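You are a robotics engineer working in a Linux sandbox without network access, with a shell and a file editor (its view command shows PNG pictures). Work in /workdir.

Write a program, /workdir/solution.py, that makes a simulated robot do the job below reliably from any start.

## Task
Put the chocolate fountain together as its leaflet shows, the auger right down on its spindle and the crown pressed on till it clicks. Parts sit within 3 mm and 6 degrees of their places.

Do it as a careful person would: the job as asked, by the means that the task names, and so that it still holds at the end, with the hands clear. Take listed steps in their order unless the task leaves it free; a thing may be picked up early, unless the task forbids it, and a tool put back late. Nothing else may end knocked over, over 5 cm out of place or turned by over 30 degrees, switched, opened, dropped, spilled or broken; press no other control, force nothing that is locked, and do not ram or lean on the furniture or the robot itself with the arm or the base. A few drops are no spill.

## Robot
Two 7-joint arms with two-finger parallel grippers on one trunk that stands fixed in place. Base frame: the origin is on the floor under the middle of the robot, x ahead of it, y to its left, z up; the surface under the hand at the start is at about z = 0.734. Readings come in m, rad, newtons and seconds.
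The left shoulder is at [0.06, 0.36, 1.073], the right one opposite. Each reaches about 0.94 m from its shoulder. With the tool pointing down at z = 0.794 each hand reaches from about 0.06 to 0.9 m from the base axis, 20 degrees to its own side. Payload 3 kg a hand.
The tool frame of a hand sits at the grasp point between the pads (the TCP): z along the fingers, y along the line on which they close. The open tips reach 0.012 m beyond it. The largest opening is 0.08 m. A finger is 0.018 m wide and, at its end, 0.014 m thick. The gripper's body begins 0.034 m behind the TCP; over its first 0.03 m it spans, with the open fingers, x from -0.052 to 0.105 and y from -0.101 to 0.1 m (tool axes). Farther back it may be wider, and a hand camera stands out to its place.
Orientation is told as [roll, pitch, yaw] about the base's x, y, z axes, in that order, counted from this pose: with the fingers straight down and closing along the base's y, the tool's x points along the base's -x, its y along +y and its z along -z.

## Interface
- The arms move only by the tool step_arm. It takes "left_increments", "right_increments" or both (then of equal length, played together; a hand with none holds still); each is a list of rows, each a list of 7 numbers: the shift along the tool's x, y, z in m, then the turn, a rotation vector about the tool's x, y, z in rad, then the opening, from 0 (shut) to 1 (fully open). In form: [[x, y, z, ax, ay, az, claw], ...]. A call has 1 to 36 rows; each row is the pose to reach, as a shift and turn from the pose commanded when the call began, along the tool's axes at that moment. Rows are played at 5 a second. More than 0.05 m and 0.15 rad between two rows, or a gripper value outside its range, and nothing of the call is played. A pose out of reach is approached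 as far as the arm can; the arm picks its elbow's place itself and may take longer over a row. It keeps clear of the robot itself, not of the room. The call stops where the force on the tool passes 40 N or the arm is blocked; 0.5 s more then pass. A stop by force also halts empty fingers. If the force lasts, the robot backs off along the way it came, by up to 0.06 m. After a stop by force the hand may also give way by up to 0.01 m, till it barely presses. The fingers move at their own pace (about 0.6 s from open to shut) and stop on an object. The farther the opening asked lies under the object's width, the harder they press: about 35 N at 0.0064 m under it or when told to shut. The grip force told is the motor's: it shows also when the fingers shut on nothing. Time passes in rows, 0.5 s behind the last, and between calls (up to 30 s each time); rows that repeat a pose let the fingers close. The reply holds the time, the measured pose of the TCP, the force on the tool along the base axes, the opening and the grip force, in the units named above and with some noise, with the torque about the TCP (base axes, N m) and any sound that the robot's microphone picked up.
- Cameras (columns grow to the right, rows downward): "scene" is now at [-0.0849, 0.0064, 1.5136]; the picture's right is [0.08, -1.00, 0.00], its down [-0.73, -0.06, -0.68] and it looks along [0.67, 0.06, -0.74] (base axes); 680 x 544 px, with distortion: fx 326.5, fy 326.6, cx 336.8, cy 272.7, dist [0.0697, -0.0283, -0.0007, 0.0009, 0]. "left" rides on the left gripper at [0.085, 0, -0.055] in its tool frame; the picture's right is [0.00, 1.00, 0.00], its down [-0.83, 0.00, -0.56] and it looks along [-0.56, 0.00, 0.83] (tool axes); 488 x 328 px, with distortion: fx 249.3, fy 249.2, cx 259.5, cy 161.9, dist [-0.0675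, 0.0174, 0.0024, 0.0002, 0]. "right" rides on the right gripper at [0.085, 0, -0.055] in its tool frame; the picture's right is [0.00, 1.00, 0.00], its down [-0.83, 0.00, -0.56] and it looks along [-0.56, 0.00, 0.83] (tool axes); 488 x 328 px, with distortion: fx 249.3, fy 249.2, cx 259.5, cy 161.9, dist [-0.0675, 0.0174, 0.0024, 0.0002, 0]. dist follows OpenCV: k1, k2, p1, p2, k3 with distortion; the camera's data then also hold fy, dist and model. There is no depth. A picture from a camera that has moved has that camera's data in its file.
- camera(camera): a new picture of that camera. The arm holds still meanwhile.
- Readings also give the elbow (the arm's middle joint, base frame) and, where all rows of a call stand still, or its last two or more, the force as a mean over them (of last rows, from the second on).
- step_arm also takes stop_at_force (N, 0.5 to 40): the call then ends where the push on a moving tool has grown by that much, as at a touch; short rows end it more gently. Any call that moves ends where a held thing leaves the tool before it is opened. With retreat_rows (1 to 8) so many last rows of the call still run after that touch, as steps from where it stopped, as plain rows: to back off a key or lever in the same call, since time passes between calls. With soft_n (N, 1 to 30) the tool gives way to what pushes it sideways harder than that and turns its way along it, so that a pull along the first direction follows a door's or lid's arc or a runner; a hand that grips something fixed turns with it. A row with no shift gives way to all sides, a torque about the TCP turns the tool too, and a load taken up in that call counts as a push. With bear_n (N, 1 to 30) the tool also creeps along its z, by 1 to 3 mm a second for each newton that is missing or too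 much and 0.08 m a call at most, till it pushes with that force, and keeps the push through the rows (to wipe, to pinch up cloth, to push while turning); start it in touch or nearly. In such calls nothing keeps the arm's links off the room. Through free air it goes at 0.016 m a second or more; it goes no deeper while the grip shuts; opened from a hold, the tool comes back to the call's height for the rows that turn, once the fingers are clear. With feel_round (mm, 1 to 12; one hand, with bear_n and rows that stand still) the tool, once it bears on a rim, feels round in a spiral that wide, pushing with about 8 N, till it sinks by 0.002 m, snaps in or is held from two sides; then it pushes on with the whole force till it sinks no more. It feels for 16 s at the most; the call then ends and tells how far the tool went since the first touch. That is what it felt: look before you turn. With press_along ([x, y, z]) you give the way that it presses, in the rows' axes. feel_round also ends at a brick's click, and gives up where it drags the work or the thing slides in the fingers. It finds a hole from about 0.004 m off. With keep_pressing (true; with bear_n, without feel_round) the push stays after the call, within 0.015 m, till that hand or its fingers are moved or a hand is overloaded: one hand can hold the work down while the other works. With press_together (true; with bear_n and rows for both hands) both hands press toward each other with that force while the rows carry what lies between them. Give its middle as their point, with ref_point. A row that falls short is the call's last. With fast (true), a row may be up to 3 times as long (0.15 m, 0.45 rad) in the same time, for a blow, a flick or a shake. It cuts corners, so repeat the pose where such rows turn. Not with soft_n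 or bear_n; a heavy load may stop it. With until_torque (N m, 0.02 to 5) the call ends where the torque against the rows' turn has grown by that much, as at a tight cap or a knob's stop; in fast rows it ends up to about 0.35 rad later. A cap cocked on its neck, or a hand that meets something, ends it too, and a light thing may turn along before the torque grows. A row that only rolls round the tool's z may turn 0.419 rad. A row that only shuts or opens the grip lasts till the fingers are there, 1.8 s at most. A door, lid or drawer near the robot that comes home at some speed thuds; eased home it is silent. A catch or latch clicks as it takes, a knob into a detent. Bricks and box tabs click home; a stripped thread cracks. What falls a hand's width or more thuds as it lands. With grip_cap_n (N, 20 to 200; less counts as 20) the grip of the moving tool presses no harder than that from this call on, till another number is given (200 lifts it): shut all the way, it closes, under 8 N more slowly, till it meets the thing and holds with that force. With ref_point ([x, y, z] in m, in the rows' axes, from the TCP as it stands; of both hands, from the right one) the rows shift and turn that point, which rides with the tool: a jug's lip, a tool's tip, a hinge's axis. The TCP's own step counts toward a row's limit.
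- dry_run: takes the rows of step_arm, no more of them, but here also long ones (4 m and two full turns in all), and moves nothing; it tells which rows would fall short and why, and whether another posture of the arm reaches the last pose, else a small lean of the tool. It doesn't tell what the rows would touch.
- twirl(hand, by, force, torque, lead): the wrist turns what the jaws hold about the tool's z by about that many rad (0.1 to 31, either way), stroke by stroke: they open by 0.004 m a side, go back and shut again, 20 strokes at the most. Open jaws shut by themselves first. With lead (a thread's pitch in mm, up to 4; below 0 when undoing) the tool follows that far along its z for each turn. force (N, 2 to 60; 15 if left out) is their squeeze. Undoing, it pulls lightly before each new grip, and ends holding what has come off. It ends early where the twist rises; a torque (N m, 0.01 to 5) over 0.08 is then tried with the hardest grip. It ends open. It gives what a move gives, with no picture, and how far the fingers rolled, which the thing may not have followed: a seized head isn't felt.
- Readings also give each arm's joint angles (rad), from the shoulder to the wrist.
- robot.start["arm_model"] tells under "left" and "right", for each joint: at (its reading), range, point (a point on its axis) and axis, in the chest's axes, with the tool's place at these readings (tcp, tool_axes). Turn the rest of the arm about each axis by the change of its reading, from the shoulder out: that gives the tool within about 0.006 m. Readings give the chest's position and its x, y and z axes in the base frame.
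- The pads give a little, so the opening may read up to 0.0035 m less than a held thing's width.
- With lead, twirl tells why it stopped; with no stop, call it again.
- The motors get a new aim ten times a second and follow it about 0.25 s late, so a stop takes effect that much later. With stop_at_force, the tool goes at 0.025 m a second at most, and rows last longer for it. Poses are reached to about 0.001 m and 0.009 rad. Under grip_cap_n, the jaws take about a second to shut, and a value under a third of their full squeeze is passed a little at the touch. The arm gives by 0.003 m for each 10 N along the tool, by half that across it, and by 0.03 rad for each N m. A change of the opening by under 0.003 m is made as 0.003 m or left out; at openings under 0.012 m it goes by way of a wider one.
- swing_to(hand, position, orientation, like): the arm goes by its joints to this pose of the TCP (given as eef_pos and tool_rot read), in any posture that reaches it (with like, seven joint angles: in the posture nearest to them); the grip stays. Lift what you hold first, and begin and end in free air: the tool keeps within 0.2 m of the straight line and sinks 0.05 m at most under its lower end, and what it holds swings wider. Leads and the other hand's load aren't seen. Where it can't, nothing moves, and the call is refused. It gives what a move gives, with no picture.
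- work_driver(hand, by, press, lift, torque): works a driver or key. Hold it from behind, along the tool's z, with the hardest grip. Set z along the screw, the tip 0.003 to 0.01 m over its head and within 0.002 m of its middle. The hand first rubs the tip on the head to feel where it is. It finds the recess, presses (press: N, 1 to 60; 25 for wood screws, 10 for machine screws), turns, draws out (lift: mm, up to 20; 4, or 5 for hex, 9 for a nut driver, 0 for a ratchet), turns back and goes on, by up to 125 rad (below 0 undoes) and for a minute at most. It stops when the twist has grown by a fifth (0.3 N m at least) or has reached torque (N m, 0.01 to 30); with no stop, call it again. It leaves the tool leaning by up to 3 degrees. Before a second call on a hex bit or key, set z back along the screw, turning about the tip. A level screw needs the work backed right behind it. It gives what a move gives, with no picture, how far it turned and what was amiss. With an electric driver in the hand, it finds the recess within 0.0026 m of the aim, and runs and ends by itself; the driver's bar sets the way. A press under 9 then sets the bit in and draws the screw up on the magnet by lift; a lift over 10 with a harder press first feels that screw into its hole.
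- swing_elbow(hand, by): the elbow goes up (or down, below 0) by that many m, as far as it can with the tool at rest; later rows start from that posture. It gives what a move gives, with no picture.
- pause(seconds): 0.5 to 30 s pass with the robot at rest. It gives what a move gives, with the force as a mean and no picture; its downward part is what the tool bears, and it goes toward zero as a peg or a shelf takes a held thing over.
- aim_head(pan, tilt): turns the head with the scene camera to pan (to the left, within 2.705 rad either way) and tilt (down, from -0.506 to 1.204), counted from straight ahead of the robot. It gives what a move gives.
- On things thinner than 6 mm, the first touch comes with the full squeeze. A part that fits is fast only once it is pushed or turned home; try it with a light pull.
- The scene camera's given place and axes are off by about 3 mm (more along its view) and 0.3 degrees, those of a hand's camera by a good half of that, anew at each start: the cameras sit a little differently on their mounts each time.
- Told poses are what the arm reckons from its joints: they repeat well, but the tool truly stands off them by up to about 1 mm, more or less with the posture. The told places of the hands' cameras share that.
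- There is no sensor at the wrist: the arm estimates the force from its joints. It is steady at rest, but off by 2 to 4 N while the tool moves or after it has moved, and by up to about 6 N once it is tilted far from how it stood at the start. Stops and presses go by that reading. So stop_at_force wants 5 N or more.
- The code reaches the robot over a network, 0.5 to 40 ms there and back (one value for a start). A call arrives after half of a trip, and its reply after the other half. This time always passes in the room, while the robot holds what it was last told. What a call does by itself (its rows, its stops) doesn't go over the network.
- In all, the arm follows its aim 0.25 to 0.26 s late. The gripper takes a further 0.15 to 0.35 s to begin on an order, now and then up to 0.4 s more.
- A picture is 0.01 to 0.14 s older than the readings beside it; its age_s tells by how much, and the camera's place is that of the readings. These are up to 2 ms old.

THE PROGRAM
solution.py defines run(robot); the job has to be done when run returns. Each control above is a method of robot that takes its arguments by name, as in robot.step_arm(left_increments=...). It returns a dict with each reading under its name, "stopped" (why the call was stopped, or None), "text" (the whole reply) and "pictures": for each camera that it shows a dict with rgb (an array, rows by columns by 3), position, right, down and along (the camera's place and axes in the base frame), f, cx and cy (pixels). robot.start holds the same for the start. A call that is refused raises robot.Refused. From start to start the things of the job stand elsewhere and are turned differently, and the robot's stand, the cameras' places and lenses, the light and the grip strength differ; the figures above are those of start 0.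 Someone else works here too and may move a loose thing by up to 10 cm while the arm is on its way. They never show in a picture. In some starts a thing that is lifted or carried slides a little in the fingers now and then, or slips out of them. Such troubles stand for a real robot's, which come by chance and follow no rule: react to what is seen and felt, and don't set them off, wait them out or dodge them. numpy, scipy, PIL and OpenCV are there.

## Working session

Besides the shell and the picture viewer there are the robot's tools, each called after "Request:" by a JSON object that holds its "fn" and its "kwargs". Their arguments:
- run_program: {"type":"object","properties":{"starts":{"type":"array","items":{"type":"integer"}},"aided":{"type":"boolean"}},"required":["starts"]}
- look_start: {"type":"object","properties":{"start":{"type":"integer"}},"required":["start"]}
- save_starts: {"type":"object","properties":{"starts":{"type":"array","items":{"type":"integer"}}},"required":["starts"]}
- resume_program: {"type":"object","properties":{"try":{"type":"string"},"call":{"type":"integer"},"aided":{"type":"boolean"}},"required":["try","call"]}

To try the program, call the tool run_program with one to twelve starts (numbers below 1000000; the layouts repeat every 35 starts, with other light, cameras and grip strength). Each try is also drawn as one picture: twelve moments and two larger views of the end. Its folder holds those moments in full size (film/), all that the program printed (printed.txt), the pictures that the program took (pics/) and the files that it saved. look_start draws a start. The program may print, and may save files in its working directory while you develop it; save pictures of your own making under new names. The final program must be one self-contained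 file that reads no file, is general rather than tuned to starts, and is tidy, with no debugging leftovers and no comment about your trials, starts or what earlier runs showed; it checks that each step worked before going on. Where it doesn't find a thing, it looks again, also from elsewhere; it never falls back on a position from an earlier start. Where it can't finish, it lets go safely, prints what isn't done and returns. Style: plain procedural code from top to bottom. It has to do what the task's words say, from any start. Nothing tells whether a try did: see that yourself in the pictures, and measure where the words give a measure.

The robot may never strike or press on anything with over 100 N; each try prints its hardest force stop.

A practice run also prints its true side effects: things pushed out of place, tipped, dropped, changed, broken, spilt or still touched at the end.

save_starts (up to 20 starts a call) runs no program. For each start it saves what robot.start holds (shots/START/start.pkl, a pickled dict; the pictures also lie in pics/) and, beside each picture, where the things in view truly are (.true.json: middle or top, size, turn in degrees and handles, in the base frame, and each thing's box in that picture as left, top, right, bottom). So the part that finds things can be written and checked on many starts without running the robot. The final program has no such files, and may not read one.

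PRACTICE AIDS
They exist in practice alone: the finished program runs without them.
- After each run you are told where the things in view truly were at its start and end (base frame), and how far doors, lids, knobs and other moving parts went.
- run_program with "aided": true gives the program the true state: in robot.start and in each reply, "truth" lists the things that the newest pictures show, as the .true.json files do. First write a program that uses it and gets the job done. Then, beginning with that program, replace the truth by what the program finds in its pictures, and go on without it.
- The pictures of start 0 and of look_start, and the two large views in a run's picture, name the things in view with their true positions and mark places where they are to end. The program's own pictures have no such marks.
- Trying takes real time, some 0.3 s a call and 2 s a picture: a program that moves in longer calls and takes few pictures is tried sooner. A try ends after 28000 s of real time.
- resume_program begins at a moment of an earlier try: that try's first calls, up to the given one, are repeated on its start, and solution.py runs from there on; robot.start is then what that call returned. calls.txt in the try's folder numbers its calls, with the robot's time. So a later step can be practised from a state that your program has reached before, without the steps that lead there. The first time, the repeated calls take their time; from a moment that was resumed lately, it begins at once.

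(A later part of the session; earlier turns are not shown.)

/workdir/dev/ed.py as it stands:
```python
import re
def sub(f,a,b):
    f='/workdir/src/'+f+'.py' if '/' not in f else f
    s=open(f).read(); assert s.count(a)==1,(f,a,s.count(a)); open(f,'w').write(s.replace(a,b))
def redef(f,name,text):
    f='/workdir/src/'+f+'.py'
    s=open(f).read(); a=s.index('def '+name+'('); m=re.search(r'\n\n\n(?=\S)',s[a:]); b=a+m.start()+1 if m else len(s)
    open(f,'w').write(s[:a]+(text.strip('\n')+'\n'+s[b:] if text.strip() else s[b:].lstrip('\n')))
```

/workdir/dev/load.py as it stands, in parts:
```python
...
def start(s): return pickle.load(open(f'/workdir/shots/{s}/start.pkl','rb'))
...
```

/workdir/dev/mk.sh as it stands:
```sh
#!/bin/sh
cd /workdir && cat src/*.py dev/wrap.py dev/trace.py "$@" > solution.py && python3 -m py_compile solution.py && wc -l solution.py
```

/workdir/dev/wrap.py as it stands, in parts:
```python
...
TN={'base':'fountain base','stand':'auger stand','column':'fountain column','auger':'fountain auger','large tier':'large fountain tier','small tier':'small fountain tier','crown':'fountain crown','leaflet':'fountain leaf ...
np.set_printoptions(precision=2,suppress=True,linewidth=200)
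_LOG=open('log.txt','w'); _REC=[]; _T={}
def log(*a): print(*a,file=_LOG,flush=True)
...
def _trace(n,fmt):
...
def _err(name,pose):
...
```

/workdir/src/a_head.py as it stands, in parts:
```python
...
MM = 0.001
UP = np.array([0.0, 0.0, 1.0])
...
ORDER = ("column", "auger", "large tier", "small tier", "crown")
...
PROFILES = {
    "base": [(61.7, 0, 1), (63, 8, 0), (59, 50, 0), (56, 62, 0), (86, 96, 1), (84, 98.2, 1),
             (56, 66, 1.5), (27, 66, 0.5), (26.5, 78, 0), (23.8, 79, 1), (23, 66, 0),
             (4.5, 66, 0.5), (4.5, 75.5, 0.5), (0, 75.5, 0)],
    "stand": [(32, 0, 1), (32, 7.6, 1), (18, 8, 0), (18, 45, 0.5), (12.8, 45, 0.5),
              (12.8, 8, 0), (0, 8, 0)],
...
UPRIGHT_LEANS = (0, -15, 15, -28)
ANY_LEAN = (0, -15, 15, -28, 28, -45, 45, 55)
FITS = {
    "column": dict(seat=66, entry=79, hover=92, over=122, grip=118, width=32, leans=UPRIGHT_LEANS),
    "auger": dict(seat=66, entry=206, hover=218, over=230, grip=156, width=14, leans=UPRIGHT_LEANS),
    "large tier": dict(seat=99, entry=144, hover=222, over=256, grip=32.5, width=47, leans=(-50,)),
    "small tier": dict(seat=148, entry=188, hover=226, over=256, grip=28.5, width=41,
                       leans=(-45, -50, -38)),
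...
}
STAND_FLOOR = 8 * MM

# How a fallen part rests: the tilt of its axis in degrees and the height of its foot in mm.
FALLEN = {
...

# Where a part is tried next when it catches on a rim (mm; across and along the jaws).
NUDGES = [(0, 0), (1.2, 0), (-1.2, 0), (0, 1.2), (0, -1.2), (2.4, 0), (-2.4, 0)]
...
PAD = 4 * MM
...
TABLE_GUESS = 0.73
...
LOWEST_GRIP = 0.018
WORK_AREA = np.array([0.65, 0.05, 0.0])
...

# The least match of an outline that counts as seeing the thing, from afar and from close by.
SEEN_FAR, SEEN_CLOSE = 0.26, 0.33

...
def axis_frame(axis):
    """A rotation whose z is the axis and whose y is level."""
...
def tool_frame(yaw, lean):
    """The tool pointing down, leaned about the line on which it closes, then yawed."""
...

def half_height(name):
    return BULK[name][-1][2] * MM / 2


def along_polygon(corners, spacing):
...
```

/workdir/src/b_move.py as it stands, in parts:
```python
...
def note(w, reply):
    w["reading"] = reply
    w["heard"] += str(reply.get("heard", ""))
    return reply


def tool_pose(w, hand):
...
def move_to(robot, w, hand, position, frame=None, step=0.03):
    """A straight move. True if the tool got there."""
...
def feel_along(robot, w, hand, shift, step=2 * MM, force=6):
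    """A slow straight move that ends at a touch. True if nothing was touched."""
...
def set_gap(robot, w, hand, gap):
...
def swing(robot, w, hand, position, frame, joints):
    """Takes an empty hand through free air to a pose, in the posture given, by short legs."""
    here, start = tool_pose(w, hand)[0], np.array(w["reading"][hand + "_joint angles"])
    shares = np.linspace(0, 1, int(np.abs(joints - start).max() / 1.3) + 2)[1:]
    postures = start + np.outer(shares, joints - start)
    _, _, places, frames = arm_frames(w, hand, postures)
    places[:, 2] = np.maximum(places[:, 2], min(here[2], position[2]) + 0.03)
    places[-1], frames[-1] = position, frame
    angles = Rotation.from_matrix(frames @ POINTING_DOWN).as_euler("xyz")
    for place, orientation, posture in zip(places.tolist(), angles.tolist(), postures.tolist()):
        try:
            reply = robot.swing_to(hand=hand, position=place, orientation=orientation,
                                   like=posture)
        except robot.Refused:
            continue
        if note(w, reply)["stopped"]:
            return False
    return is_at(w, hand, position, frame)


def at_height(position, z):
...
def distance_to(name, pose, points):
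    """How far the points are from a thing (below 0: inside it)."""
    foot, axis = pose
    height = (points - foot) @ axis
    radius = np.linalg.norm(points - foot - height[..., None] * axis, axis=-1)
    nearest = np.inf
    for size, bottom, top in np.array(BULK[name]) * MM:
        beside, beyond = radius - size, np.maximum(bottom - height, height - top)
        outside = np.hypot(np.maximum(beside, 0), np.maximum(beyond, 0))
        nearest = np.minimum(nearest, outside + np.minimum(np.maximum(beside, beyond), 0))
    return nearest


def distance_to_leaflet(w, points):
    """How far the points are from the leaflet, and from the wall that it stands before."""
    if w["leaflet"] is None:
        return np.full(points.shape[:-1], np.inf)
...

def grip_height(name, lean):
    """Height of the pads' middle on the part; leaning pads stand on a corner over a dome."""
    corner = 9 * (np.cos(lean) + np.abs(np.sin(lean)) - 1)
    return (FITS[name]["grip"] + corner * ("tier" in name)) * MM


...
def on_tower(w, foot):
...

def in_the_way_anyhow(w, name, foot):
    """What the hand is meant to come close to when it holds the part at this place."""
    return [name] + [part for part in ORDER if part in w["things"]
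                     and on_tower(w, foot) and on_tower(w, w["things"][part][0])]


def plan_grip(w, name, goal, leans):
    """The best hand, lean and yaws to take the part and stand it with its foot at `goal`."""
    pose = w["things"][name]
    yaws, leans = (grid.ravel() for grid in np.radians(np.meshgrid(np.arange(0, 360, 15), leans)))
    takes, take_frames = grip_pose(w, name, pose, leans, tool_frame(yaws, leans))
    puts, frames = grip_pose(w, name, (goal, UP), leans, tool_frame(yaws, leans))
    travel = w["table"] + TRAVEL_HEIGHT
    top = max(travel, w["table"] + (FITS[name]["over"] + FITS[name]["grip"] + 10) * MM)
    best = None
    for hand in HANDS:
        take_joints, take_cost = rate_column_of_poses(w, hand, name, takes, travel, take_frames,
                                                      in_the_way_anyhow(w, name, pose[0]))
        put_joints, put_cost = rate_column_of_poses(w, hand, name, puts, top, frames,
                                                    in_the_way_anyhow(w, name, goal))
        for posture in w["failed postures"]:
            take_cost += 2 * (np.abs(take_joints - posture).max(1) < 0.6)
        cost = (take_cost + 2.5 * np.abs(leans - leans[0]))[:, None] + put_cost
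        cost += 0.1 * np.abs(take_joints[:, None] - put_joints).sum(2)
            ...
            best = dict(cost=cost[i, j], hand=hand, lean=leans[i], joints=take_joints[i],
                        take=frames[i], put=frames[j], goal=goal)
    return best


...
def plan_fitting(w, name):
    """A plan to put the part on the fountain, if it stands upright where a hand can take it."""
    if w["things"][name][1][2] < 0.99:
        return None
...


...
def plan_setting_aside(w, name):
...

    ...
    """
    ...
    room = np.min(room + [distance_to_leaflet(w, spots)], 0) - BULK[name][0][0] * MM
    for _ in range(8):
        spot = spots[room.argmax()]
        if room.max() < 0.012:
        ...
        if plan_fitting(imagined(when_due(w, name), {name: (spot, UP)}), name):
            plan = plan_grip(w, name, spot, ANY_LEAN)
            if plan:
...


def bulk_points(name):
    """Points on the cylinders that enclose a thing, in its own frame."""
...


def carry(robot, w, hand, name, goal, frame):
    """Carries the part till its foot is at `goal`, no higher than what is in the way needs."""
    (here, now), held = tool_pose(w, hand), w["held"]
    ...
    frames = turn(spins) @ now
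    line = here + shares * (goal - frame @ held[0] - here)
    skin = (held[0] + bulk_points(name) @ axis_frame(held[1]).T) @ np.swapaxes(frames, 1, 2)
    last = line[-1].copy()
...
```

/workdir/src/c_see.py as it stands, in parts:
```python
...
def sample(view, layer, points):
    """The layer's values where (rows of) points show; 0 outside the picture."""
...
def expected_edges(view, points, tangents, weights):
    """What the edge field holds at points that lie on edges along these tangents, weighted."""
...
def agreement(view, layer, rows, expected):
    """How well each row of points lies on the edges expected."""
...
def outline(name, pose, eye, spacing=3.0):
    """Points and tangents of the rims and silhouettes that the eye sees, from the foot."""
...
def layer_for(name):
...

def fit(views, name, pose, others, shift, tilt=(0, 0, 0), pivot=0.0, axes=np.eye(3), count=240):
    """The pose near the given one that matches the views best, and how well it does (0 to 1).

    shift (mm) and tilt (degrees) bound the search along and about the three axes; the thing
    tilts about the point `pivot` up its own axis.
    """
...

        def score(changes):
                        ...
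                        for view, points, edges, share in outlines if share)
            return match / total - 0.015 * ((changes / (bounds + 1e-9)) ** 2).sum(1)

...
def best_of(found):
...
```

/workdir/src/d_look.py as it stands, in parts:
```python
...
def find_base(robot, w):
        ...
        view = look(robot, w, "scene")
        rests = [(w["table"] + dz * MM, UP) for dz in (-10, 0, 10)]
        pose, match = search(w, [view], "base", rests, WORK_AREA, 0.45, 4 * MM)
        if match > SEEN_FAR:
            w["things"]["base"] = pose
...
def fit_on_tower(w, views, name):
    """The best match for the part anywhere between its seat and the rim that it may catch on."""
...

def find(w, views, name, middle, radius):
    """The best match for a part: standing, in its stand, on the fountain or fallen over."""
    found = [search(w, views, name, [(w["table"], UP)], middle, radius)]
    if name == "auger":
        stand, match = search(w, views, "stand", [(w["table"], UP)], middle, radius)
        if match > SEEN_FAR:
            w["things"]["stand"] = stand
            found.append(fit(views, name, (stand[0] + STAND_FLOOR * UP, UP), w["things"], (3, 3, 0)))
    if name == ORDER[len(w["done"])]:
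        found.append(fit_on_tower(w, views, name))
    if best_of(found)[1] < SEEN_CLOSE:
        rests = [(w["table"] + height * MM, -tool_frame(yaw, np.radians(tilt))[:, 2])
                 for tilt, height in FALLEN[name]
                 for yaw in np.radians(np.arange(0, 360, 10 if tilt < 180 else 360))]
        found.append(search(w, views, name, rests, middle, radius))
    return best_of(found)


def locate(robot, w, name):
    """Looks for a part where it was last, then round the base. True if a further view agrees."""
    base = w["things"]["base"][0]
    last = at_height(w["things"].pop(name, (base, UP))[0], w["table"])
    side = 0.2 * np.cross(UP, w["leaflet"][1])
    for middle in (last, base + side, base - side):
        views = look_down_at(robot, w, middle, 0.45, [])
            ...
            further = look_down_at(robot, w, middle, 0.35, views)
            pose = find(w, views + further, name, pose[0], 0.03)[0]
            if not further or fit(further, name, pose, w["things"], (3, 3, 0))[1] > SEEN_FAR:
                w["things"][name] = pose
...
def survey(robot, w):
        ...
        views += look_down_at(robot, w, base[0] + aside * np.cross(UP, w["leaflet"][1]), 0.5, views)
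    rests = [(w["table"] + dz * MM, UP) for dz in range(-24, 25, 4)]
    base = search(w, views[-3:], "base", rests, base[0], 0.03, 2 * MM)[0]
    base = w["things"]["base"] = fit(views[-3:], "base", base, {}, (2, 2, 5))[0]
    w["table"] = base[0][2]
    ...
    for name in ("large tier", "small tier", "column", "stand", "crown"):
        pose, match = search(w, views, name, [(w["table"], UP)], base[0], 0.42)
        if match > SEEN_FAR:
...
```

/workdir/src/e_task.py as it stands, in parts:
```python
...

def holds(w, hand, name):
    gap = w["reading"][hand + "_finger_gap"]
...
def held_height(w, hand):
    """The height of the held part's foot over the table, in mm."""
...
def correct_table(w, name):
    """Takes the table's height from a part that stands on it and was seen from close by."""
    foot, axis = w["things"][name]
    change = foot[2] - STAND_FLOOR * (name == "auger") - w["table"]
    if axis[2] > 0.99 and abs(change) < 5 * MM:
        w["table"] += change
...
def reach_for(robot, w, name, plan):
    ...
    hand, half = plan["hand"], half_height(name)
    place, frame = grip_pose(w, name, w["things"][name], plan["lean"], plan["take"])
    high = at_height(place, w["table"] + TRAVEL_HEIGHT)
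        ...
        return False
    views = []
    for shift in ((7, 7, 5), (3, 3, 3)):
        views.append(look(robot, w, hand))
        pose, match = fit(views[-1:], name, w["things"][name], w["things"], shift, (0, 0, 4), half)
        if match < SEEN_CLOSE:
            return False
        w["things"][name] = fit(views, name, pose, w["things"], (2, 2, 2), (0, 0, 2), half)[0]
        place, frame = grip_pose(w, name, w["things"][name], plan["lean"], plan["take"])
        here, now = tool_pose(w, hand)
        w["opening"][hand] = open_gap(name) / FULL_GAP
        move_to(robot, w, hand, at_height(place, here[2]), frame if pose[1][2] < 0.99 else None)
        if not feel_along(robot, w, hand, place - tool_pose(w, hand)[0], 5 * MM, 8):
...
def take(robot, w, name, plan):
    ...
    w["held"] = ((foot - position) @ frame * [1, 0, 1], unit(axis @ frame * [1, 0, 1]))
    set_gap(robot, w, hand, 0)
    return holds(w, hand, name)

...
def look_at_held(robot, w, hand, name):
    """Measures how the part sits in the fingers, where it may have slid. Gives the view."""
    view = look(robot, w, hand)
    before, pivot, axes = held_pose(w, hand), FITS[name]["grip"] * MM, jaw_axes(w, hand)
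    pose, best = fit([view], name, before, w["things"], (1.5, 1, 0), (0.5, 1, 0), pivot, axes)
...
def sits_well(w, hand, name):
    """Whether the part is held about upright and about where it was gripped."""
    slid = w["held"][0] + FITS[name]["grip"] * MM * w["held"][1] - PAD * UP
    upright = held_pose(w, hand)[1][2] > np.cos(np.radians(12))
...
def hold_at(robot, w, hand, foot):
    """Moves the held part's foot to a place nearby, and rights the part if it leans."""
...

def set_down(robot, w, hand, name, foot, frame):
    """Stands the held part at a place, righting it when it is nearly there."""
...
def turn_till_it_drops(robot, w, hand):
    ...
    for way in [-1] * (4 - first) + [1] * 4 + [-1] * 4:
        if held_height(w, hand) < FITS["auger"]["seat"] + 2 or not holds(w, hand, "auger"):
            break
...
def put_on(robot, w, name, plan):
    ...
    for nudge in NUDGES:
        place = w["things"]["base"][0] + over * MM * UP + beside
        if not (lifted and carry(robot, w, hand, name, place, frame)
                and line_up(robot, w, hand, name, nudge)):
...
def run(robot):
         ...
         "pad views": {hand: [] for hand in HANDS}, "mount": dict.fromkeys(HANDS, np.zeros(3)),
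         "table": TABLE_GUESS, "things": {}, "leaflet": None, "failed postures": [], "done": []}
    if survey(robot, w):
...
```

View /tmp/a.png

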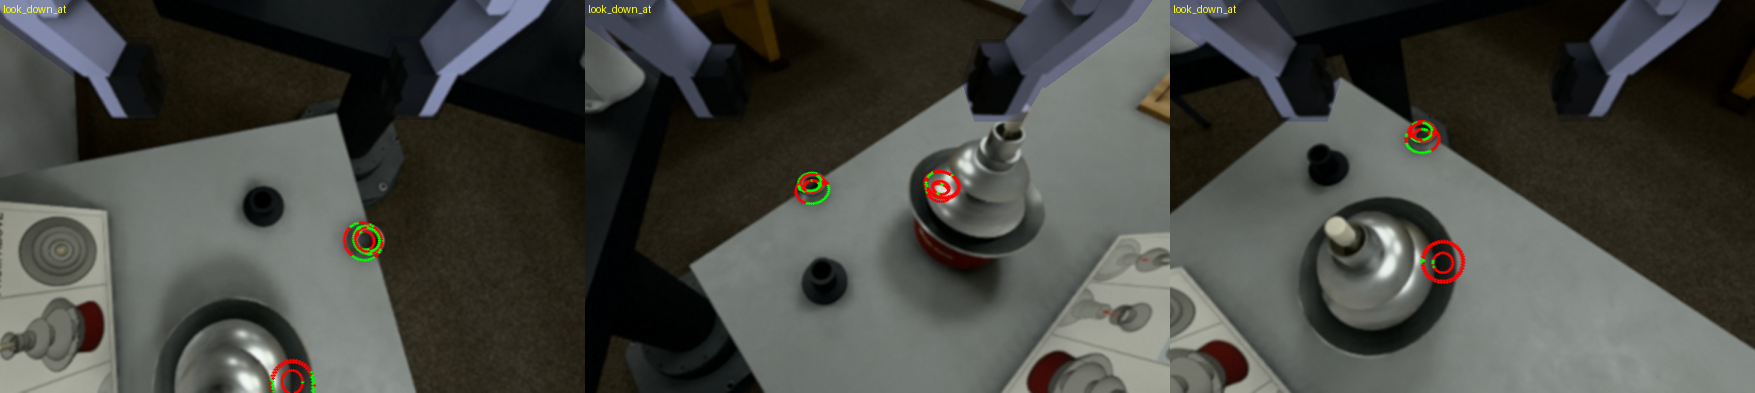

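```bash
cd /workdir && python3 - <<'EOF'
import sys; sys.path.insert(0,'dev')
from ed import *
s=open('src/a_head.py').read()
a=s.index('# How a fallen part rests'); b=s.index('# Where a part is tried next')
s=s[:a]+'''# The tilts at which a fallen part rests on the table, and the most that the hand can lean
# from the part's axis when it holds it (degrees).
FALLEN_TILTS = {"column": (90, 180), "auger": (90,), "large tier": (137, 180),
                "small tier": (128, 180), "crown": (69, 180)}
MOST_LEAN = {"column": 60, "auger": 60, "large tier": 85, "small tier": 85, "crown": 160}

'''+s[b:]
s=s.replace('ANY_LEAN = (0, -15, 15, -28, 28, -45, 45, 55)\n','')
open('src/a_head.py','w').write(s)
sub('a_head','def half_height(','''def is_upright(pose):
    return pose[1][2] > 0.995


def all_axes(tilts, spacing):
    """Unit vectors at these tilts, about `spacing` degrees apart all round."""
    angles = [(tilt, yaw) for tilt in tilts for yaw in np.linspace(
        0, 360, int(360 * np.sin(np.radians(tilt)) / spacing) + 1, endpoint=False)]
    return Rotation.from_euler("yz", angles, degrees=True).apply(UP)


def half_height(''')
open('src/a_head.py','a').write('''

def surface_points(name, axis):
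    """Points on a part's surface, counted from its foot."""
    r, z = along_polygon(np.array(PROFILES[name])[:, :2], 15).T[..., None]
    angles = np.linspace(0, 2 * np.pi, 16, endpoint=False)
    points = np.dstack([r * np.cos(angles), r * np.sin(angles), z + 0 * angles])
    return points.reshape(-1, 3) @ axis_frame(axis).T * MM
''')
s=open('src/a_head.py').read(); open('src/a_head.py','w').write(s.replace('\n\n\n\n','\n\n\n')+'\n')

B='b_move'
sub(B,'''    w["heard"] += str(reply.get("heard", ""))
''','''    w["heard"] += str(reply.get("heard", ""))
    if "left the tool" in str(reply["stopped"]):
        w["held gap"] = np.inf
''')
sub(B,'''            reply = robot.swing_to(hand=hand, position=place, orientation=orientation,
                                   like=posture)
        except robot.Refused:
            continue
        if note(w, reply)["stopped"]:''','''            note(w, robot.swing_to(hand=hand, position=place, orientation=orientation,
                                   like=posture))
        except robot.Refused:
            move_to(robot, w, hand, np.array(place), leg_frame)
        if w["reading"]["stopped"]:''')
sub(B,'''    for place, orientation, posture in zip(places.tolist(), angles.tolist(), postures.tolist()):''','''    legs = zip(places.tolist(), frames, angles.tolist(), postures.tolist())
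    for place, leg_frame, orientation, posture in legs:''')
sub(B,'''np.minimum(np.maximum(beside, beyond), 0))
    return nearest
''','''np.minimum(np.maximum(beside, beyond), 0))
    if name == "base":
        over_floor = height - BOWL_FLOOR[1]
        over_wall = 0.65 * over_floor - 0.76 * (radius - BOWL_FLOOR[0])
        nearest = np.maximum(nearest, np.minimum(over_floor, over_wall))
    return nearest
''')
sub('a_head','STAND_FLOOR = 8 * MM\n','STAND_FLOOR = 8 * MM\nBOWL_FLOOR = (56 * MM, 66 * MM)\n')
redef(B,'grip_height','''
def by_the_sleeve(name, lean):
    """An upturned crown has its rim on the table, so it is held by its sleeve."""
    return (name == "crown") & (np.abs(lean) > np.radians(100))


def grip_height(name, lean):
    """Height of the pads' middle on the part; leaning pads stand on a corner over a dome."""
    corner = 9 * (np.abs(np.cos(lean)) + np.abs(np.sin(lean)) - 1)
    usual = FITS[name]["grip"] + corner * ("tier" in name)
    return np.where(by_the_sleeve(name, lean), CROWN_SLEEVE["grip"] - corner, usual) * MM
''')
sub('a_head','STAND_FLOOR = 8 * MM\n','CROWN_SLEEVE = dict(grip=5, width=40)\nSTAND_FLOOR = 8 * MM\n')
redef(B,'in_the_way_anyhow','''
def in_the_way_anyhow(w, name, foot):
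    """What the hand is meant to come close to when it holds the part at this place."""
    return [name] + [part for part in ORDER if part in w["things"]
                     and on_tower(w, foot) and on_tower(w, w["things"][part][0])]


def ways_to_put(name, goal, yaws, leans):
    """Tool poses that set the part down at the goal, as upright as the hand's lean allows."""
    least, most = np.radians([-52, 60 if half_height(name) > 0.05 else 36])
    frames = tool_frame(yaws, np.clip(leans, least, most))
    tilts = np.abs(leans - np.clip(leans, least, most))
    r, z = np.array(PROFILES[name])[:, :2].T[..., None] * MM
    heights = (r * np.sin(tilts) + (grip_height(name, leans) - z) * np.cos(tilts)).max(0)
    return goal + np.outer(heights, UP) - PAD * frames[:, :, 2], frames, tilts
''')
sub(B,'''    takes, take_frames = grip_pose(w, name, pose, leans, tool_frame(yaws, leans))
    puts, frames = grip_pose(w, name, (goal, UP), leans, tool_frame(yaws, leans))
''','''    takes, take_frames = grip_pose(w, name, yaws, leans)
    puts, frames, tilts = ways_to_put(name, goal, yaws, leans)
    unwanted = 2.5 * np.abs(leans - leans[0]) + 5 * tilts
    unwanted[(tilts > 0) & (tilts > min(np.arccos(pose[1][2]) - 0.5, 1.8))] = np.inf
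''')
redef(B,'grip_pose','''
def grip_pose(w, name, yaw, lean):
    """The tool's pose on a part, with yaw and lean counted as if the part stood upright."""
    foot, axis = w["things"][name]
    frame = axis_frame(axis) @ tool_frame(yaw, lean)
    position = foot + np.multiply.outer(grip_height(name, lean), axis) - PAD * frame[..., 2]
    position[..., 2] = np.maximum(position[..., 2], w["table"] + LOWEST_GRIP)
    return position, frame
''')
sub(B,'cost = (take_cost + 2.5 * np.abs(leans - leans[0]))[:, None] + put_cost','cost = (take_cost + unwanted)[:, None] + put_cost')
sub(B,'take=frames[i], put=frames[j], goal=goal)','yaw=yaws[i], put=frames[j], goal=goal)')
sub(B,'plan = plan_grip(w, name, spot, ANY_LEAN)','plan = plan_grip(w, name, spot, leans)')
sub(B,'''    for _ in range(8):
        spot =''','''    leans = sorted((lean for lean in range(-160, 161, 10) if abs(lean) <= MOST_LEAN[name]), key=abs)
    for _ in range(8):
        spot =''')
redef(B,'bulk_points','')
sub(B,'bulk_points(name) @ axis_frame(held[1]).T','surface_points(name, held[1])')
sub(B,'''"""Carries the part till its foot is at `goal`, no higher than what is in the way needs."""''','''"""Carries the part till the tool is at `goal`, no higher than what is in the way needs."""''')
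sub(B,'(goal - frame @ held[0] - here)','(goal - here)')

C='c_see'
sub(C,'''axes=np.eye(3), count=240):''','''axes=np.eye(3), count=240,
        least=0.05):''')
sub(C,'''    tilts about the point `pivot` up its own axis.''','''    tilts about the point `pivot` up its own axis. The match suffers where the views together
    show less than the share `least` of an outline.''')
sub(C,'return match / total - 0.015','return match / max(total, least) - 0.015')
redef(C,'search','''
def fountain_heights(w):
    """The height of the fountain's top as it stands, for each mm out from its axis."""
    heights = np.full(400, w["table"])
    for name in ["base"] + w["done"]:
        r, z = along_polygon(np.array(PROFILES[name])[:, :2], 0.5).T
        np.maximum.at(heights, r.astype(int), w["things"][name][0][2] + z * MM)
    return heights


def resting_feet(w, name, axis, places, ground):
    """The part's foot with its middle over each place: on the free table, or on a given ground."""
    skin, lever = surface_points(name, axis), half_height(name) * axis
    feet = (places - lever) * [1, 1, 0] + (w["table"] - skin[:, 2].min()) * UP
    if ground is None:
        room = [distance_to(other, pose, feet + lever) for other, pose in w["things"].items()
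                if other != name] + [distance_to_leaflet(w, feet + lever)]
        return feet[np.min(room, 0) > 10 * MM]
    offsets = (feet - w["things"]["base"][0]) @ [1, 1j, 0]
    near = np.abs(offsets + lever @ [1, 1j, 0]) < 0.09 + half_height(name) / 2
    radii = np.abs(offsets[near, None] + skin[::3] @ [1, 1j, 0]) / MM
    heights = (ground[radii.astype(int)] - skin[::3, 2]).max(1)
    return np.column_stack([feet[near, :2], heights])


def search(w, views, name, axes, middle, radius, step=3 * MM, ground=None):
    """The likeliest pose of a thing round a place, with one of these axes, and its match."""
    blur = 1.2 if len(axes) == 1 else 2.2
    soft = [dict(view, soft=cv2.GaussianBlur(view[layer_for(name)], (0, 0), blur)
                 * view["free"][..., None]) for view in views]
    tile = np.mgrid[-20:20, -20:20, :1].reshape(3, -1).T * step
    count = int(np.ceil(radius / (40 * step) - 0.5))
    corners = np.mgrid[-count:count + 1, -count:count + 1, :1].reshape(3, -1).T * 40 * step
    peaks = []
    for corner in corners[np.linalg.norm(corners, axis=1) < radius + 20 * step]:
        for axis in axes:
            feet = resting_feet(w, name, axis, middle + corner + tile, ground)
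            if len(feet):
                match, seen, foot = 0, 0.5, np.median(feet, 0)
                for view in soft:
                    points, tangents, weights = outline(name, (foot, axis), view["eye"], 6.0)
                    rows = np.float32(feet)[:, None] + np.float32(points)
                    edges = expected_edges(view, foot + points, tangents, weights)
                    match = match + agreement(view, "soft", rows, edges)
                    seen = seen + sample(view, "free", rows[:, ::9]).mean(1)
                peaks.append((np.max(match / seen), (feet[np.argmax(match / seen)], axis)))
    peaks = sorted(peaks, key=lambda peak: -peak[0])[:8 + min(len(axes) // 3, 32)]
    shift, tilt = ((3, 3, 0), (0, 0, 7)) if ground is None else ((6, 6, 8), (10, 10, 10))
    return best_of([fit(views, name, pose, w["things"], shift, tilt, half_height(name), count=96,
                        least=0.6) for _, pose in peaks] or [((middle, UP), 0.0)])
''')
D='d_look'
sub(D,'''        rests = [(w["table"] + dz * MM, UP) for dz in (-10, 0, 10)]
        pose, match = search(w, [view], "base", rests, WORK_AREA, 0.45, 4 * MM)
''','''        pose, match = search(w, [view], "base", [UP], WORK_AREA, 0.45, 4 * MM)
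''')
sub(D,'''    rests = [(w["table"] + dz * MM, UP) for dz in range(-24, 25, 4)]
    base = search(w, views[-3:], "base", rests, base[0], 0.03, 2 * MM)[0]
''','''    base = best_of(search(dict(w, table=TABLE_GUESS + rise * MM), views[-3:], "base", [UP], base[0],
                          0.03, 2 * MM) for rise in range(-24, 25, 4))[0]
'''.replace('rise','higher'))
sub(D,'search(w, views, name, [(w["table"], UP)], base[0], 0.42)','search(w, views, name, [UP], base[0], 0.42)')
redef(D,'find','''
def find(w, views, name, middle, radius):
    """The best match for a part: standing, in its stand, on the tower, or fallen somewhere.

    Fallen poses have to match better, since there are so many more of them to choose from.
    """
    found = [search(w, views, name, [UP], middle, radius)]
    if name == "auger":
        stand, match = search(w, views, "stand", [UP], middle, radius)
        if match > SEEN_CLOSE:
            w["things"]["stand"] = stand
        foot = w["things"].get("stand", stand)[0] + STAND_FLOOR * UP
        found.append(fit(views, name, (foot, UP), w["things"], (3, 3, 0), least=0.6))
    if name == ORDER[len(w["done"])]:
        found.append(fit_on_tower(w, views, name))
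    if best_of(found)[1] < SEEN_SURELY:
        pose, match = search(w, views, name, all_axes(FALLEN_TILTS[name], 10), middle, radius)
        found.append((pose, match - 0.03))
    if best_of(found)[1] < SEEN_SURELY:
        pose, match = search(w, views, name, all_axes(range(0, 181, 15), 15), middle, radius,
                             4 * MM, fountain_heights(w))
        found.append((pose, match - 0.06))
    return best_of(found)
''')
sub(D,'''            pose = find(w, views + further, name, pose[0], 0.03)[0]
            if not further or fit(further, name, pose, w["things"], (3, 3, 0))[1] > SEEN_FAR:''','''            pose = find(w, views + further, name, middle, 0.03)[0]
            if fit(further or views, name, pose, w["things"], (3, 3, 0), least=0.25)[1] > SEEN_FAR:''')
sub('a_head','''# The least match of an outline that counts as seeing the thing, from afar and from close by.
SEEN_FAR, SEEN_CLOSE = 0.26, 0.33''','''# The least match of an outline that counts as seeing the thing from afar, from close by, and
# so surely that nothing else needs trying.
SEEN_FAR, SEEN_CLOSE, SEEN_SURELY = 0.26, 0.33, 0.38''')

E='e_task'
redef(E,'holds','''
def holds(w, hand):
    return abs(w["reading"][hand + "_finger_gap"] - w["held gap"]) < 4.5 * MM
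''')
s=open('src/e_task.py').read()
s=s.replace('holds(w, hand, name)','holds(w, hand)').replace('holds(w, hand, "auger")','holds(w, hand)')
s=s.replace('grip_pose(w, name, w["things"][name], plan["lean"], plan["take"])','grip_pose(w, name, plan["yaw"], plan["lean"])')
s=s.replace('shift, (0, 0, 4), half)','shift, tilt, half)').replace('(2, 2, 2), (0, 0, 2), half)','(2, 2, 2), tilt, half)')
s=s.replace('''    views = []
    for shift in''','''    views, tilt = [], [4 * (abs(w["things"][name][1][2]) < 0.95)] * 3
    for shift in''')
s=s.replace('frame if pose[1][2] < 0.99 else None','frame if any(tilt) else None').replace('here, now = tool_pose(w, hand)\n        w["opening"]','here = tool_pose(w, hand)[0]\n        w["opening"]')
s=s.replace('''    set_gap(robot, w, hand, 0)
''','''    w["held at"] = grip_height(name, plan["lean"])
    w["held gap"] = (CROWN_SLEEVE if by_the_sleeve(name, plan["lean"]) else FITS[name])["width"] * MM
    set_gap(robot, w, hand, 0)
''')
s=s.replace('FITS[name]["grip"] * MM, jaw_axes','w["held at"], jaw_axes').replace('FITS[name]["grip"] * MM * w["held"][1]','w["held at"] * w["held"][1]')
s=s.replace('over * MM * UP + beside\n','over * MM * UP + beside - frame @ w["held"][0]\n')
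s=s.replace('''    foot, axis = w["things"][name]
    change = foot[2] - STAND_FLOOR * (name == "auger") - w["table"]
    if axis[2] > 0.99 and''','''    change = w["things"][name][0][2] - w["table"]
    if name != "auger" and is_upright(w["things"][name]) and''')
open('src/e_task.py','w').write(s)
sub(B,'if w["things"][name][1][2] < 0.99:','if not is_upright(w["things"][name]):')
redef(E,'set_down','''
def set_down(robot, w, hand, name, place, frame):
    """Sets the held part down at a place; a tall part is righted when it is nearly there."""
    def resting():
        skin = frame @ w["held"][0] + surface_points(name, frame @ w["held"][1])
        return place - at_height(PAD * frame[:, 2], skin[:, 2].min())

    clearance = 0.045 if name == "auger" else 0.012
    if not carry(robot, w, hand, name, resting() + (clearance + 0.015) * UP, frame):
        place = at_height(place, w["table"])
    elif half_height(name) > 0.05:
        for _ in range(2):
            if holds(w, hand):
                look_at_held(robot, w, hand, name)
                hold_at(robot, w, hand, place + clearance * UP)
    for short, step in ((6 * MM, 5 * MM), (-2 * MM, 2 * MM)):
        here, frame = tool_pose(w, hand)
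        drop = max(here[2] - resting()[2] - short, MM)
        if not (holds(w, hand) and feel_along(robot, w, hand, -drop * UP, step)):
            return
''')
sub(E,'"failed postures": [], "done": []}','"failed postures": [], "done": [],\n         "held": None, "held at": 0.0, "held gap": np.inf}')
EOF
cat > dev/drop.py <<'EOF'
# induced drop of one part somewhere along its first carry
_follow=follow; _D={}
def follow(robot,w,hand,shifts,spins,step=0.03):
    if not _D:
        g=np.random.default_rng(zlib.crc32(repr(robot.start['left_eef_pos']).encode())+SEED); _D.update(part=PARTS[g.integers(len(PARTS))],f=g.uniform(*RANGE),n=0)
    if _tb.extract_stack()[-2].name=='carry' and _T.get('part')==_D['part'] and not _D['n']:
        _D['n']=1; way=np.vstack([np.zeros(6),np.hstack([shifts,spins])]); L=np.r_[0,np.cumsum(np.linalg.norm(np.diff(way[:,:3],axis=0),axis=1)+1e-7)]
        at=np.arange(0.02,L[-1]*_D['f']+.02,0.02); rows=np.column_stack([np.interp(at,L,c) for c in way.T]); F=tool_pose(w,hand)[1]
        o=np.where(np.arange(len(rows))>=len(rows)-2,(w['held gap']+.006)/.08,0)
        note(w,robot.step_arm(**{hand+'_increments':np.column_stack([rows[:,:3]@F,rows[:,3:]@F,o]).tolist()})); w['held gap']=np.inf
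        log(f"!DROP {_D['part']} h {held_height(w,hand):.0f} r {np.linalg.norm((tool_pose(w,hand)[0]-w['things']['base'][0])[:2])/MM:.0f}")
        return False
    return _follow(robot,w,hand,shifts,spins,step)
_assemble=assemble
def assemble(robot,w,name):
    if _D.get('n'): return False
    return _assemble(robot,w,name)
EOF
cat >> dev/trace.py <<'EOF'
def _ft(r,w,v,n,mid,rad):
    t=_T.get(n)
    if t: return f"!  find {n} m {r[1]:.2f} "+_err(n,r[0])+f" r {np.linalg.norm(np.subtract(t['centre'],_T['base']['centre'])[:2])/MM:.0f} z {(t['centre'][2]-w['table'])/MM:.0f}"
_trace('find',_ft)
EOF
sed -i 's/set_printoptions(precision=2/set_printoptions(precision=1/' dev/wrap.py
sed -i "s/elif l.startswith('search'): .*/elif l.startswith('search'): keep|=not out and ((m>.26 and e>6 and 'base' not in l) or (m<.28 and 0<e<6))/" dev/an.py
echo "SEED=0; PARTS=ORDER; RANGE=(0.4,0.95)" > dev/cfg.py; dev/mk.sh dev/cfg.py dev/drop.py
```

```text
1375 solution.py
```

Request:
{"fn": "run_program", "kwargs": {"starts": [5,7,9,10,13,14,17,18,19,20,21,22], "aided": true}}

```text
start 5: the program crashed; ended at 291 s after 185 calls; force stops 0; side effects: none; picture: runs/013_start5/film.png
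truly, at the start (base frame, m): fountain base middle [0.705, 0.084, 0.787], turned 63.0 degrees; fountain column middle [0.588, 0.203, 0.808], turned -147.0 degrees; fountain auger middle [0.479, 0.126, 0.831], turned -131.0 degrees; large fountain tier middle [0.911, 0.332, 0.757], turned -19.0 degrees; small fountain tier middle [0.622, -0.075, 0.755], turned 67.0 degrees; fountain crown middle [0.496, -0.037, 0.749], turned -178.0 degrees; auger stand middle [0.479, 0.126, 0.761], turned -131.0 degrees
truly, at the end (base frame, m): fountain base middle [0.705, 0.084, 0.787], turned 63.0 degrees; fountain column middle [0.705, 0.085, 0.874], turned -147.0 degrees; fountain auger middle [0.705, 0.084, 0.889], turned -130.0 degrees; large fountain tier middle [0.705, 0.085, 0.856], turned 41.0 degrees; small fountain tier middle [0.705, 0.085, 0.903], turned 67.0 degrees; fountain crown middle [0.705, 0.085, 0.944], turned 173.0 degrees; fountain leaflet middle [0.984, 0.025, 0.871], turned -125.0 degrees; auger stand middle [0.479, 0.126, 0.761], turned -131.0 degrees
Traceback (most recent call last):
  File "solution.py", line 1333, in run
    try: _run(Spy(robot))
         ~~~~^^^^^^^^^^^^
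  File "solution.py", line 1284, in run
    clicked = not missing and press_crown(robot, w)
                              ~~~~~~~~~~~^^^^^^^^^^
  File "solution.py", line 1324, in wrapped
    r=f(*a,**k); o=fmt(r,*a,**k)
  File "solution.py", line 1257, in press_crown
    hand, frame = plan["hand"], plan["take"]
                                ~~~~^^^^^^^^
KeyError: 'take'

start 7: the program ran to its end; ended at 218 s after 121 calls; force stops 0; side effects: fountain small on the floor; fountain crown on the floor; picture: runs/013_start7/film.png
truly, at the start (base frame, m): fountain base middle [0.732, 0.112, 0.77], turned -130.0 degrees; fountain column middle [0.582, 0.196, 0.791], turned -114.0 degrees; fountain auger middle [0.527, 0.006, 0.814], turned -158.0 degrees; large fountain tier middle [0.872, 0.324, 0.74], turned 36.0 degrees; small fountain tier middle [0.689, -0.066, 0.738], turned 63.0 degrees; fountain crown middle [0.642, -0.194, 0.732], turned -97.0 degrees; auger stand middle [0.527, 0.006, 0.744], turned -158.0 degrees
truly, at the end (base frame, m): fountain base middle [0.732, 0.112, 0.77], turned -130.0 degrees; fountain column middle [0.732, 0.111, 0.857], turned -114.0 degrees; fountain auger middle [0.732, 0.112, 0.872], turned -144.0 degrees; large fountain tier middle [0.732, 0.112, 0.839], turned -23.0 degrees; small fountain tier middle [0.404, -0.692, 0.018], turned -107.0 degrees; fountain crown middle [0.586, -0.309, 0.002], turned -43.0 degrees
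Not done: these parts are not on the fountain: small tier, crown

start 9: the program ran to its end; ended at 432 s after 216 calls; force stops 0; side effects: none; picture: runs/013_start9/film.png
truly, at the start (base frame, m): fountain base middle [0.738, 0.092, 0.789], turned 99.0 degrees; fountain column middle [0.567, 0.291, 0.81], turned 177.0 degrees; fountain auger middle [0.57, -0.001, 0.833], turned -56.0 degrees; large fountain tier middle [0.725, 0.332, 0.759], turned -154.0 degrees; small fountain tier middle [0.794, -0.101, 0.757], turned -67.0 degrees; fountain crown middle [0.684, -0.13, 0.751], turned -109.0 degrees; auger stand middle [0.57, -0.001, 0.762], turned -56.0 degrees
truly, at the end (base frame, m): fountain base middle [0.738, 0.092, 0.789], turned 99.0 degrees; fountain column middle [0.739, 0.091, 0.876], turned 163.0 degrees; fountain auger middle [0.632, 0.024, 0.8], turned -100.0 degrees; large fountain tier middle [0.725, 0.332, 0.759], turned -154.0 degrees; small fountain tier middle [0.794, -0.101, 0.757], turned -67.0 degrees; fountain crown middle [0.684, -0.13, 0.751], turned -109.0 degrees
Not done: these parts are not on the fountain: auger, large tier, small tier, crown

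start 10: the program ran to its end; ended at 185 s after 113 calls; force stops 0; side effects: none; picture: runs/013_start10/film.png
truly, at the start (base frame, m): fountain base middle [0.736, 0.077, 0.774], turned -106.0 degrees; fountain column middle [0.614, 0.269, 0.795], turned 61.0 degrees; fountain auger middle [0.554, 0.071, 0.818], turned -94.0 degrees; large fountain tier middle [0.795, 0.394, 0.744], turned -110.0 degrees; small fountain tier middle [0.778, -0.121, 0.742], turned -176.0 degrees; fountain crown middle [0.542, -0.067, 0.736], turned 103.0 degrees; auger stand middle [0.554, 0.071, 0.747], turned -94.0 degrees
truly, at the end (base frame, m): fountain base middle [0.736, 0.077, 0.774], turned -106.0 degrees; fountain column middle [0.736, 0.077, 0.861], turned 46.0 degrees; fountain auger middle [0.736, 0.077, 0.876], turned -113.0 degrees; large fountain tier middle [0.736, 0.077, 0.843], turned -140.0 degrees; small fountain tier middle [0.778, -0.121, 0.742], turned -176.0 degrees; fountain crown middle [0.542, -0.067, 0.736], turned 103.0 degrees
Not done: these parts are not on the fountain: small tier, crown

start 13: the program ran to its end; ended at 171 s after 91 calls; force stops 0; side effects: none; picture: runs/013_start13/film.png
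truly, at the start (base frame, m): fountain base middle [0.648, 0.039, 0.774], turned -15.0 degrees; fountain column middle [0.548, 0.187, 0.795], turned 126.0 degrees; fountain auger middle [0.436, -0.02, 0.818], turned -123.0 degrees; large fountain tier middle [0.821, 0.234, 0.744], turned -109.0 degrees; small fountain tier middle [0.499, -0.187, 0.742], turned -130.0 degrees; fountain crown middle [0.352, -0.086, 0.736], turned 122.0 degrees; fountain leaflet middle [0.814, -0.226, 0.858], turned -120.0 degrees
truly, at the end (base frame, m): fountain base middle [0.648, 0.039, 0.774], turned -15.0 degrees; fountain column middle [0.649, 0.039, 0.861], turned 111.0 degrees; fountain auger middle [0.648, 0.039, 0.876], turned -69.0 degrees; large fountain tier middle [0.821, 0.234, 0.744], turned -109.0 degrees; small fountain tier middle [0.499, -0.187, 0.742], turned -130.0 degrees; fountain crown middle [0.352, -0.086, 0.736], turned 122.0 degrees
Not done: these parts are not on the fountain: large tier, small tier, crown

start 14: the program ran to its end; ended at 174 s after 102 calls; force stops 0; side effects: none; picture: runs/013_start14/film.png
truly, at the start (base frame, m): fountain base middle [0.647, 0.121, 0.788], turned 100.0 degrees; fountain column middle [0.452, 0.022, 0.809], turned -119.0 degrees; fountain auger middle [0.454, -0.084, 0.832], turned -98.0 degrees; large fountain tier middle [0.619, 0.355, 0.758], turned -172.0 degrees; small fountain tier middle [0.662, -0.09, 0.756], turned 139.0 degrees; fountain crown middle [0.491, -0.194, 0.75], turned 90.0 degrees; auger stand middle [0.454, -0.084, 0.762], turned -98.0 degrees
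truly, at the end (base frame, m): fountain base middle [0.647, 0.121, 0.788], turned 100.0 degrees; fountain column middle [0.647, 0.121, 0.875], turned -104.0 degrees; fountain auger middle [0.647, 0.121, 0.89], turned -93.0 degrees; large fountain tier middle [0.619, 0.355, 0.758], turned -172.0 degrees; small fountain tier middle [0.662, -0.09, 0.756], turned 139.0 degrees; fountain crown middle [0.491, -0.194, 0.75], turned 90.0 degrees
Not done: these parts are not on the fountain: large tier, small tier, crown

start 17: the program crashed; ended at 299 s after 182 calls; force stops 0; side effects: none; picture: runs/013_start17/film.png
truly, at the start (base frame, m): fountain base middle [0.63, 0.113, 0.788], turned 116.0 degrees; fountain column middle [0.732, 0.284, 0.809], turned -175.0 degrees; fountain auger middle [0.547, -0.04, 0.832], turned -129.0 degrees; large fountain tier middle [0.882, 0.219, 0.758], turned -104.0 degrees; small fountain tier middle [0.69, -0.141, 0.756], turned 60.0 degrees; fountain crown middle [0.499, -0.111, 0.75], turned 37.0 degrees; fountain leaflet middle [0.906, -0.205, 0.871], turned -125.0 degrees; auger stand middle [0.547, -0.04, 0.761], turned -129.0 degrees
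truly, at the end (base frame, m): fountain base middle [0.63, 0.113, 0.788], turned 116.0 degrees; fountain column middle [0.63, 0.113, 0.875], turned 170.0 degrees; fountain auger middle [0.63, 0.113, 0.89], turned -114.0 degrees; large fountain tier middle [0.63, 0.113, 0.857], turned 166.0 degrees; small fountain tier middle [0.63, 0.113, 0.904], turned 135.0 degrees; fountain crown middle [0.63, 0.114, 0.945], turned -52.0 degrees; auger stand middle [0.547, -0.04, 0.761], turned -129.0 degrees
solution.py:462: RuntimeWarning: invalid value encountered in arccos
  unwanted[(tilts > 0) & (tilts > min(np.arccos(pose[1][2]) - 0.5, 1.8))] = np.inf
Traceback (most recent call last):
  File "solution.py", line 1333, in run
    try: _run(Spy(robot))
         ~~~~^^^^^^^^^^^^
  File "solution.py", line 1284, in run
    clicked = not missing and press_crown(robot, w)
                              ~~~~~~~~~~~^^^^^^^^^^
  File "solution.py", line 1324, in wrapped
    r=f(*a,**k); o=fmt(r,*a,**k)
  File "solution.py", line 1257, in press_crown
    hand, frame = plan["hand"], plan["take"]
                                ~~~~^^^^^^^^
KeyError: 'take'

start 18: the program ran to its end; ended at 234 s after 153 calls; force stops 0; side effects: none; picture: runs/013_start18/film.png
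truly, at the start (base frame, m): fountain base middle [0.703, 0.084, 0.776], turned -131.0 degrees; fountain column middle [0.635, 0.23, 0.797], turned -167.0 degrees; fountain auger middle [0.494, 0.1, 0.82], turned -130.0 degrees; large fountain tier middle [0.815, 0.332, 0.746], turned 9.0 degrees; small fountain tier middle [0.696, -0.111, 0.745], turned -34.0 degrees; fountain crown middle [0.576, -0.171, 0.738], turned -22.0 degrees; fountain leaflet middle [0.909, -0.141, 0.86], turned -123.0 degrees; auger stand middle [0.494, 0.1, 0.75], turned -130.0 degrees
truly, at the end (base frame, m): fountain base middle [0.703, 0.084, 0.776], turned -131.0 degrees; fountain column middle [0.704, 0.084, 0.863], turned 178.0 degrees; fountain auger middle [0.703, 0.084, 0.878], turned -130.0 degrees; large fountain tier middle [0.703, 0.084, 0.846], turned -20.0 degrees; small fountain tier middle [0.704, 0.084, 0.893], turned 46.0 degrees; fountain crown middle [0.576, -0.171, 0.738], turned -22.0 degrees
Not done: these parts are not on the fountain: crown

start 19: the program ran to its end; ended at 183 s after 96 calls; force stops 0; side effects: none; picture: runs/013_start19/film.png
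truly, at the start (base frame, m): fountain base middle [0.66, 0.119, 0.784], turned -108.0 degrees; fountain column middle [0.529, 0.172, 0.805], turned -76.0 degrees; fountain auger middle [0.542, -0.015, 0.828], turned -111.0 degrees; large fountain tier middle [0.686, 0.325, 0.754], turned 107.0 degrees; small fountain tier middle [0.614, -0.147, 0.752], turned 49.0 degrees; fountain crown middle [0.502, -0.099, 0.746], turned -142.0 degrees; auger stand middle [0.542, -0.015, 0.758], turned -111.0 degrees
truly, at the end (base frame, m): fountain base middle [0.66, 0.119, 0.784], turned -108.0 degrees; fountain column middle [0.66, 0.118, 0.871], turned -75.0 degrees; fountain auger middle [0.68, 0.014, 0.747], turned -97.0 degrees; large fountain tier middle [0.686, 0.325, 0.754], turned 107.0 degrees; small fountain tier middle [0.614, -0.147, 0.752], turned 49.0 degrees; fountain crown middle [0.502, -0.099, 0.746], turned -142.0 degrees
solution.py:462: RuntimeWarning: invalid value encountered in arccos
  unwanted[(tilts > 0) & (tilts > min(np.arccos(pose[1][2]) - 0.5, 1.8))] = np.inf
Not done: these parts are not on the fountain: auger, large tier, small tier, crown

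start 20: the program ran to its end; ended at 191 s after 70 calls; force stops 0; side effects: none; picture: runs/013_start20/film.png
truly, at the start (base frame, m): fountain base middle [0.665, 0.036, 0.776], turned -169.0 degrees; fountain column middle [0.69, 0.246, 0.797], turned 113.0 degrees; fountain auger middle [0.475, -0.045, 0.82], turned -94.0 degrees; large fountain tier middle [0.856, 0.157, 0.746], turned -25.0 degrees; small fountain tier middle [0.563, -0.137, 0.744], turned -12.0 degrees; fountain crown middle [0.504, -0.237, 0.738], turned 63.0 degrees; auger stand middle [0.475, -0.045, 0.749], turned -94.0 degrees; fountain leaflet middle [0.877, -0.16, 0.859], turned -132.0 degrees
truly, at the end (base frame, m): fountain base middle [0.665, 0.036, 0.776], turned -169.0 degrees; fountain column middle [0.697, 0.27, 0.749], turned -179.0 degrees; fountain auger middle [0.475, -0.045, 0.82], turned -94.0 degrees; large fountain tier middle [0.856, 0.157, 0.746], turned -25.0 degrees; small fountain tier middle [0.563, -0.137, 0.744], turned -12.0 degrees; fountain crown middle [0.504, -0.237, 0.738], turned 63.0 degrees
solution.py:462: RuntimeWarning: invalid value encountered in arccos
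  unwanted[(tilts > 0) & (tilts > min(np.arccos(pose[1][2]) - 0.5, 1.8))] = np.inf
Not done: these parts are not on the fountain: column, auger, large tier, small tier, crown

start 21: the program ran to its end; ended at 194 s after 94 calls; force stops 0; side effects: none; picture: runs/013_start21/film.png
truly, at the start (base frame, m): fountain base middle [0.652, 0.079, 0.773], turned 68.0 degrees; fountain column middle [0.576, 0.293, 0.794], turned 139.0 degrees; fountain auger middle [0.415, 0.092, 0.817], turned -134.0 degrees; large fountain tier middle [0.729, 0.337, 0.743], turned -147.0 degrees; small fountain tier middle [0.582, -0.112, 0.741], turned -22.0 degrees; fountain crown middle [0.499, -0.017, 0.735], turned -175.0 degrees; auger stand middle [0.415, 0.092, 0.746], turned -134.0 degrees
truly, at the end (base frame, m): fountain base middle [0.652, 0.079, 0.773], turned 68.0 degrees; fountain column middle [0.652, 0.079, 0.86], turned 180.0 degrees; fountain auger middle [0.415, 0.092, 0.817], turned -134.0 degrees; large fountain tier middle [0.729, 0.337, 0.743], turned -147.0 degrees; small fountain tier middle [0.582, -0.112, 0.741], turned -22.0 degrees; fountain crown middle [0.499, -0.017, 0.735], turned -175.0 degrees
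solution.py:462: RuntimeWarning: invalid value encountered in arccos
  unwanted[(tilts > 0) & (tilts > min(np.arccos(pose[1][2]) - 0.5, 1.8))] = np.inf
Not done: these parts are not on the fountain: auger, large tier, small tier, crown

start 22: the program ran to its end; ended at 216 s after 111 calls; force stops 0; side effects: none; picture: runs/013_start22/film.png
truly, at the start (base frame, m): fountain base middle [0.68, 0.144, 0.775], turned -136.0 degrees; fountain column middle [0.604, 0.014, 0.796], turned -146.0 degrees; fountain auger middle [0.486, 0.077, 0.819], turned -137.0 degrees; large fountain tier middle [0.797, 0.353, 0.745], turned 158.0 degrees; small fountain tier middle [0.584, -0.104, 0.743], turned 54.0 degrees; fountain crown middle [0.472, -0.04, 0.737], turned -148.0 degrees; auger stand middle [0.486, 0.077, 0.749], turned -137.0 degrees; fountain leaflet middle [0.855, -0.046, 0.859], turned -117.0 degrees
truly, at the end (base frame, m): fountain base middle [0.68, 0.144, 0.775], turned -136.0 degrees; fountain column middle [0.68, 0.143, 0.862], turned -133.0 degrees; fountain auger middle [0.681, 0.144, 0.877], turned -133.0 degrees; large fountain tier middle [0.726, 0.243, 0.755], turned 162.0 degrees; small fountain tier middle [0.584, -0.104, 0.743], turned 54.0 degrees; fountain crown middle [0.472, -0.04, 0.737], turned -148.0 degrees
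Not done: these parts are not on the fountain: large tier, small tier, crown
```

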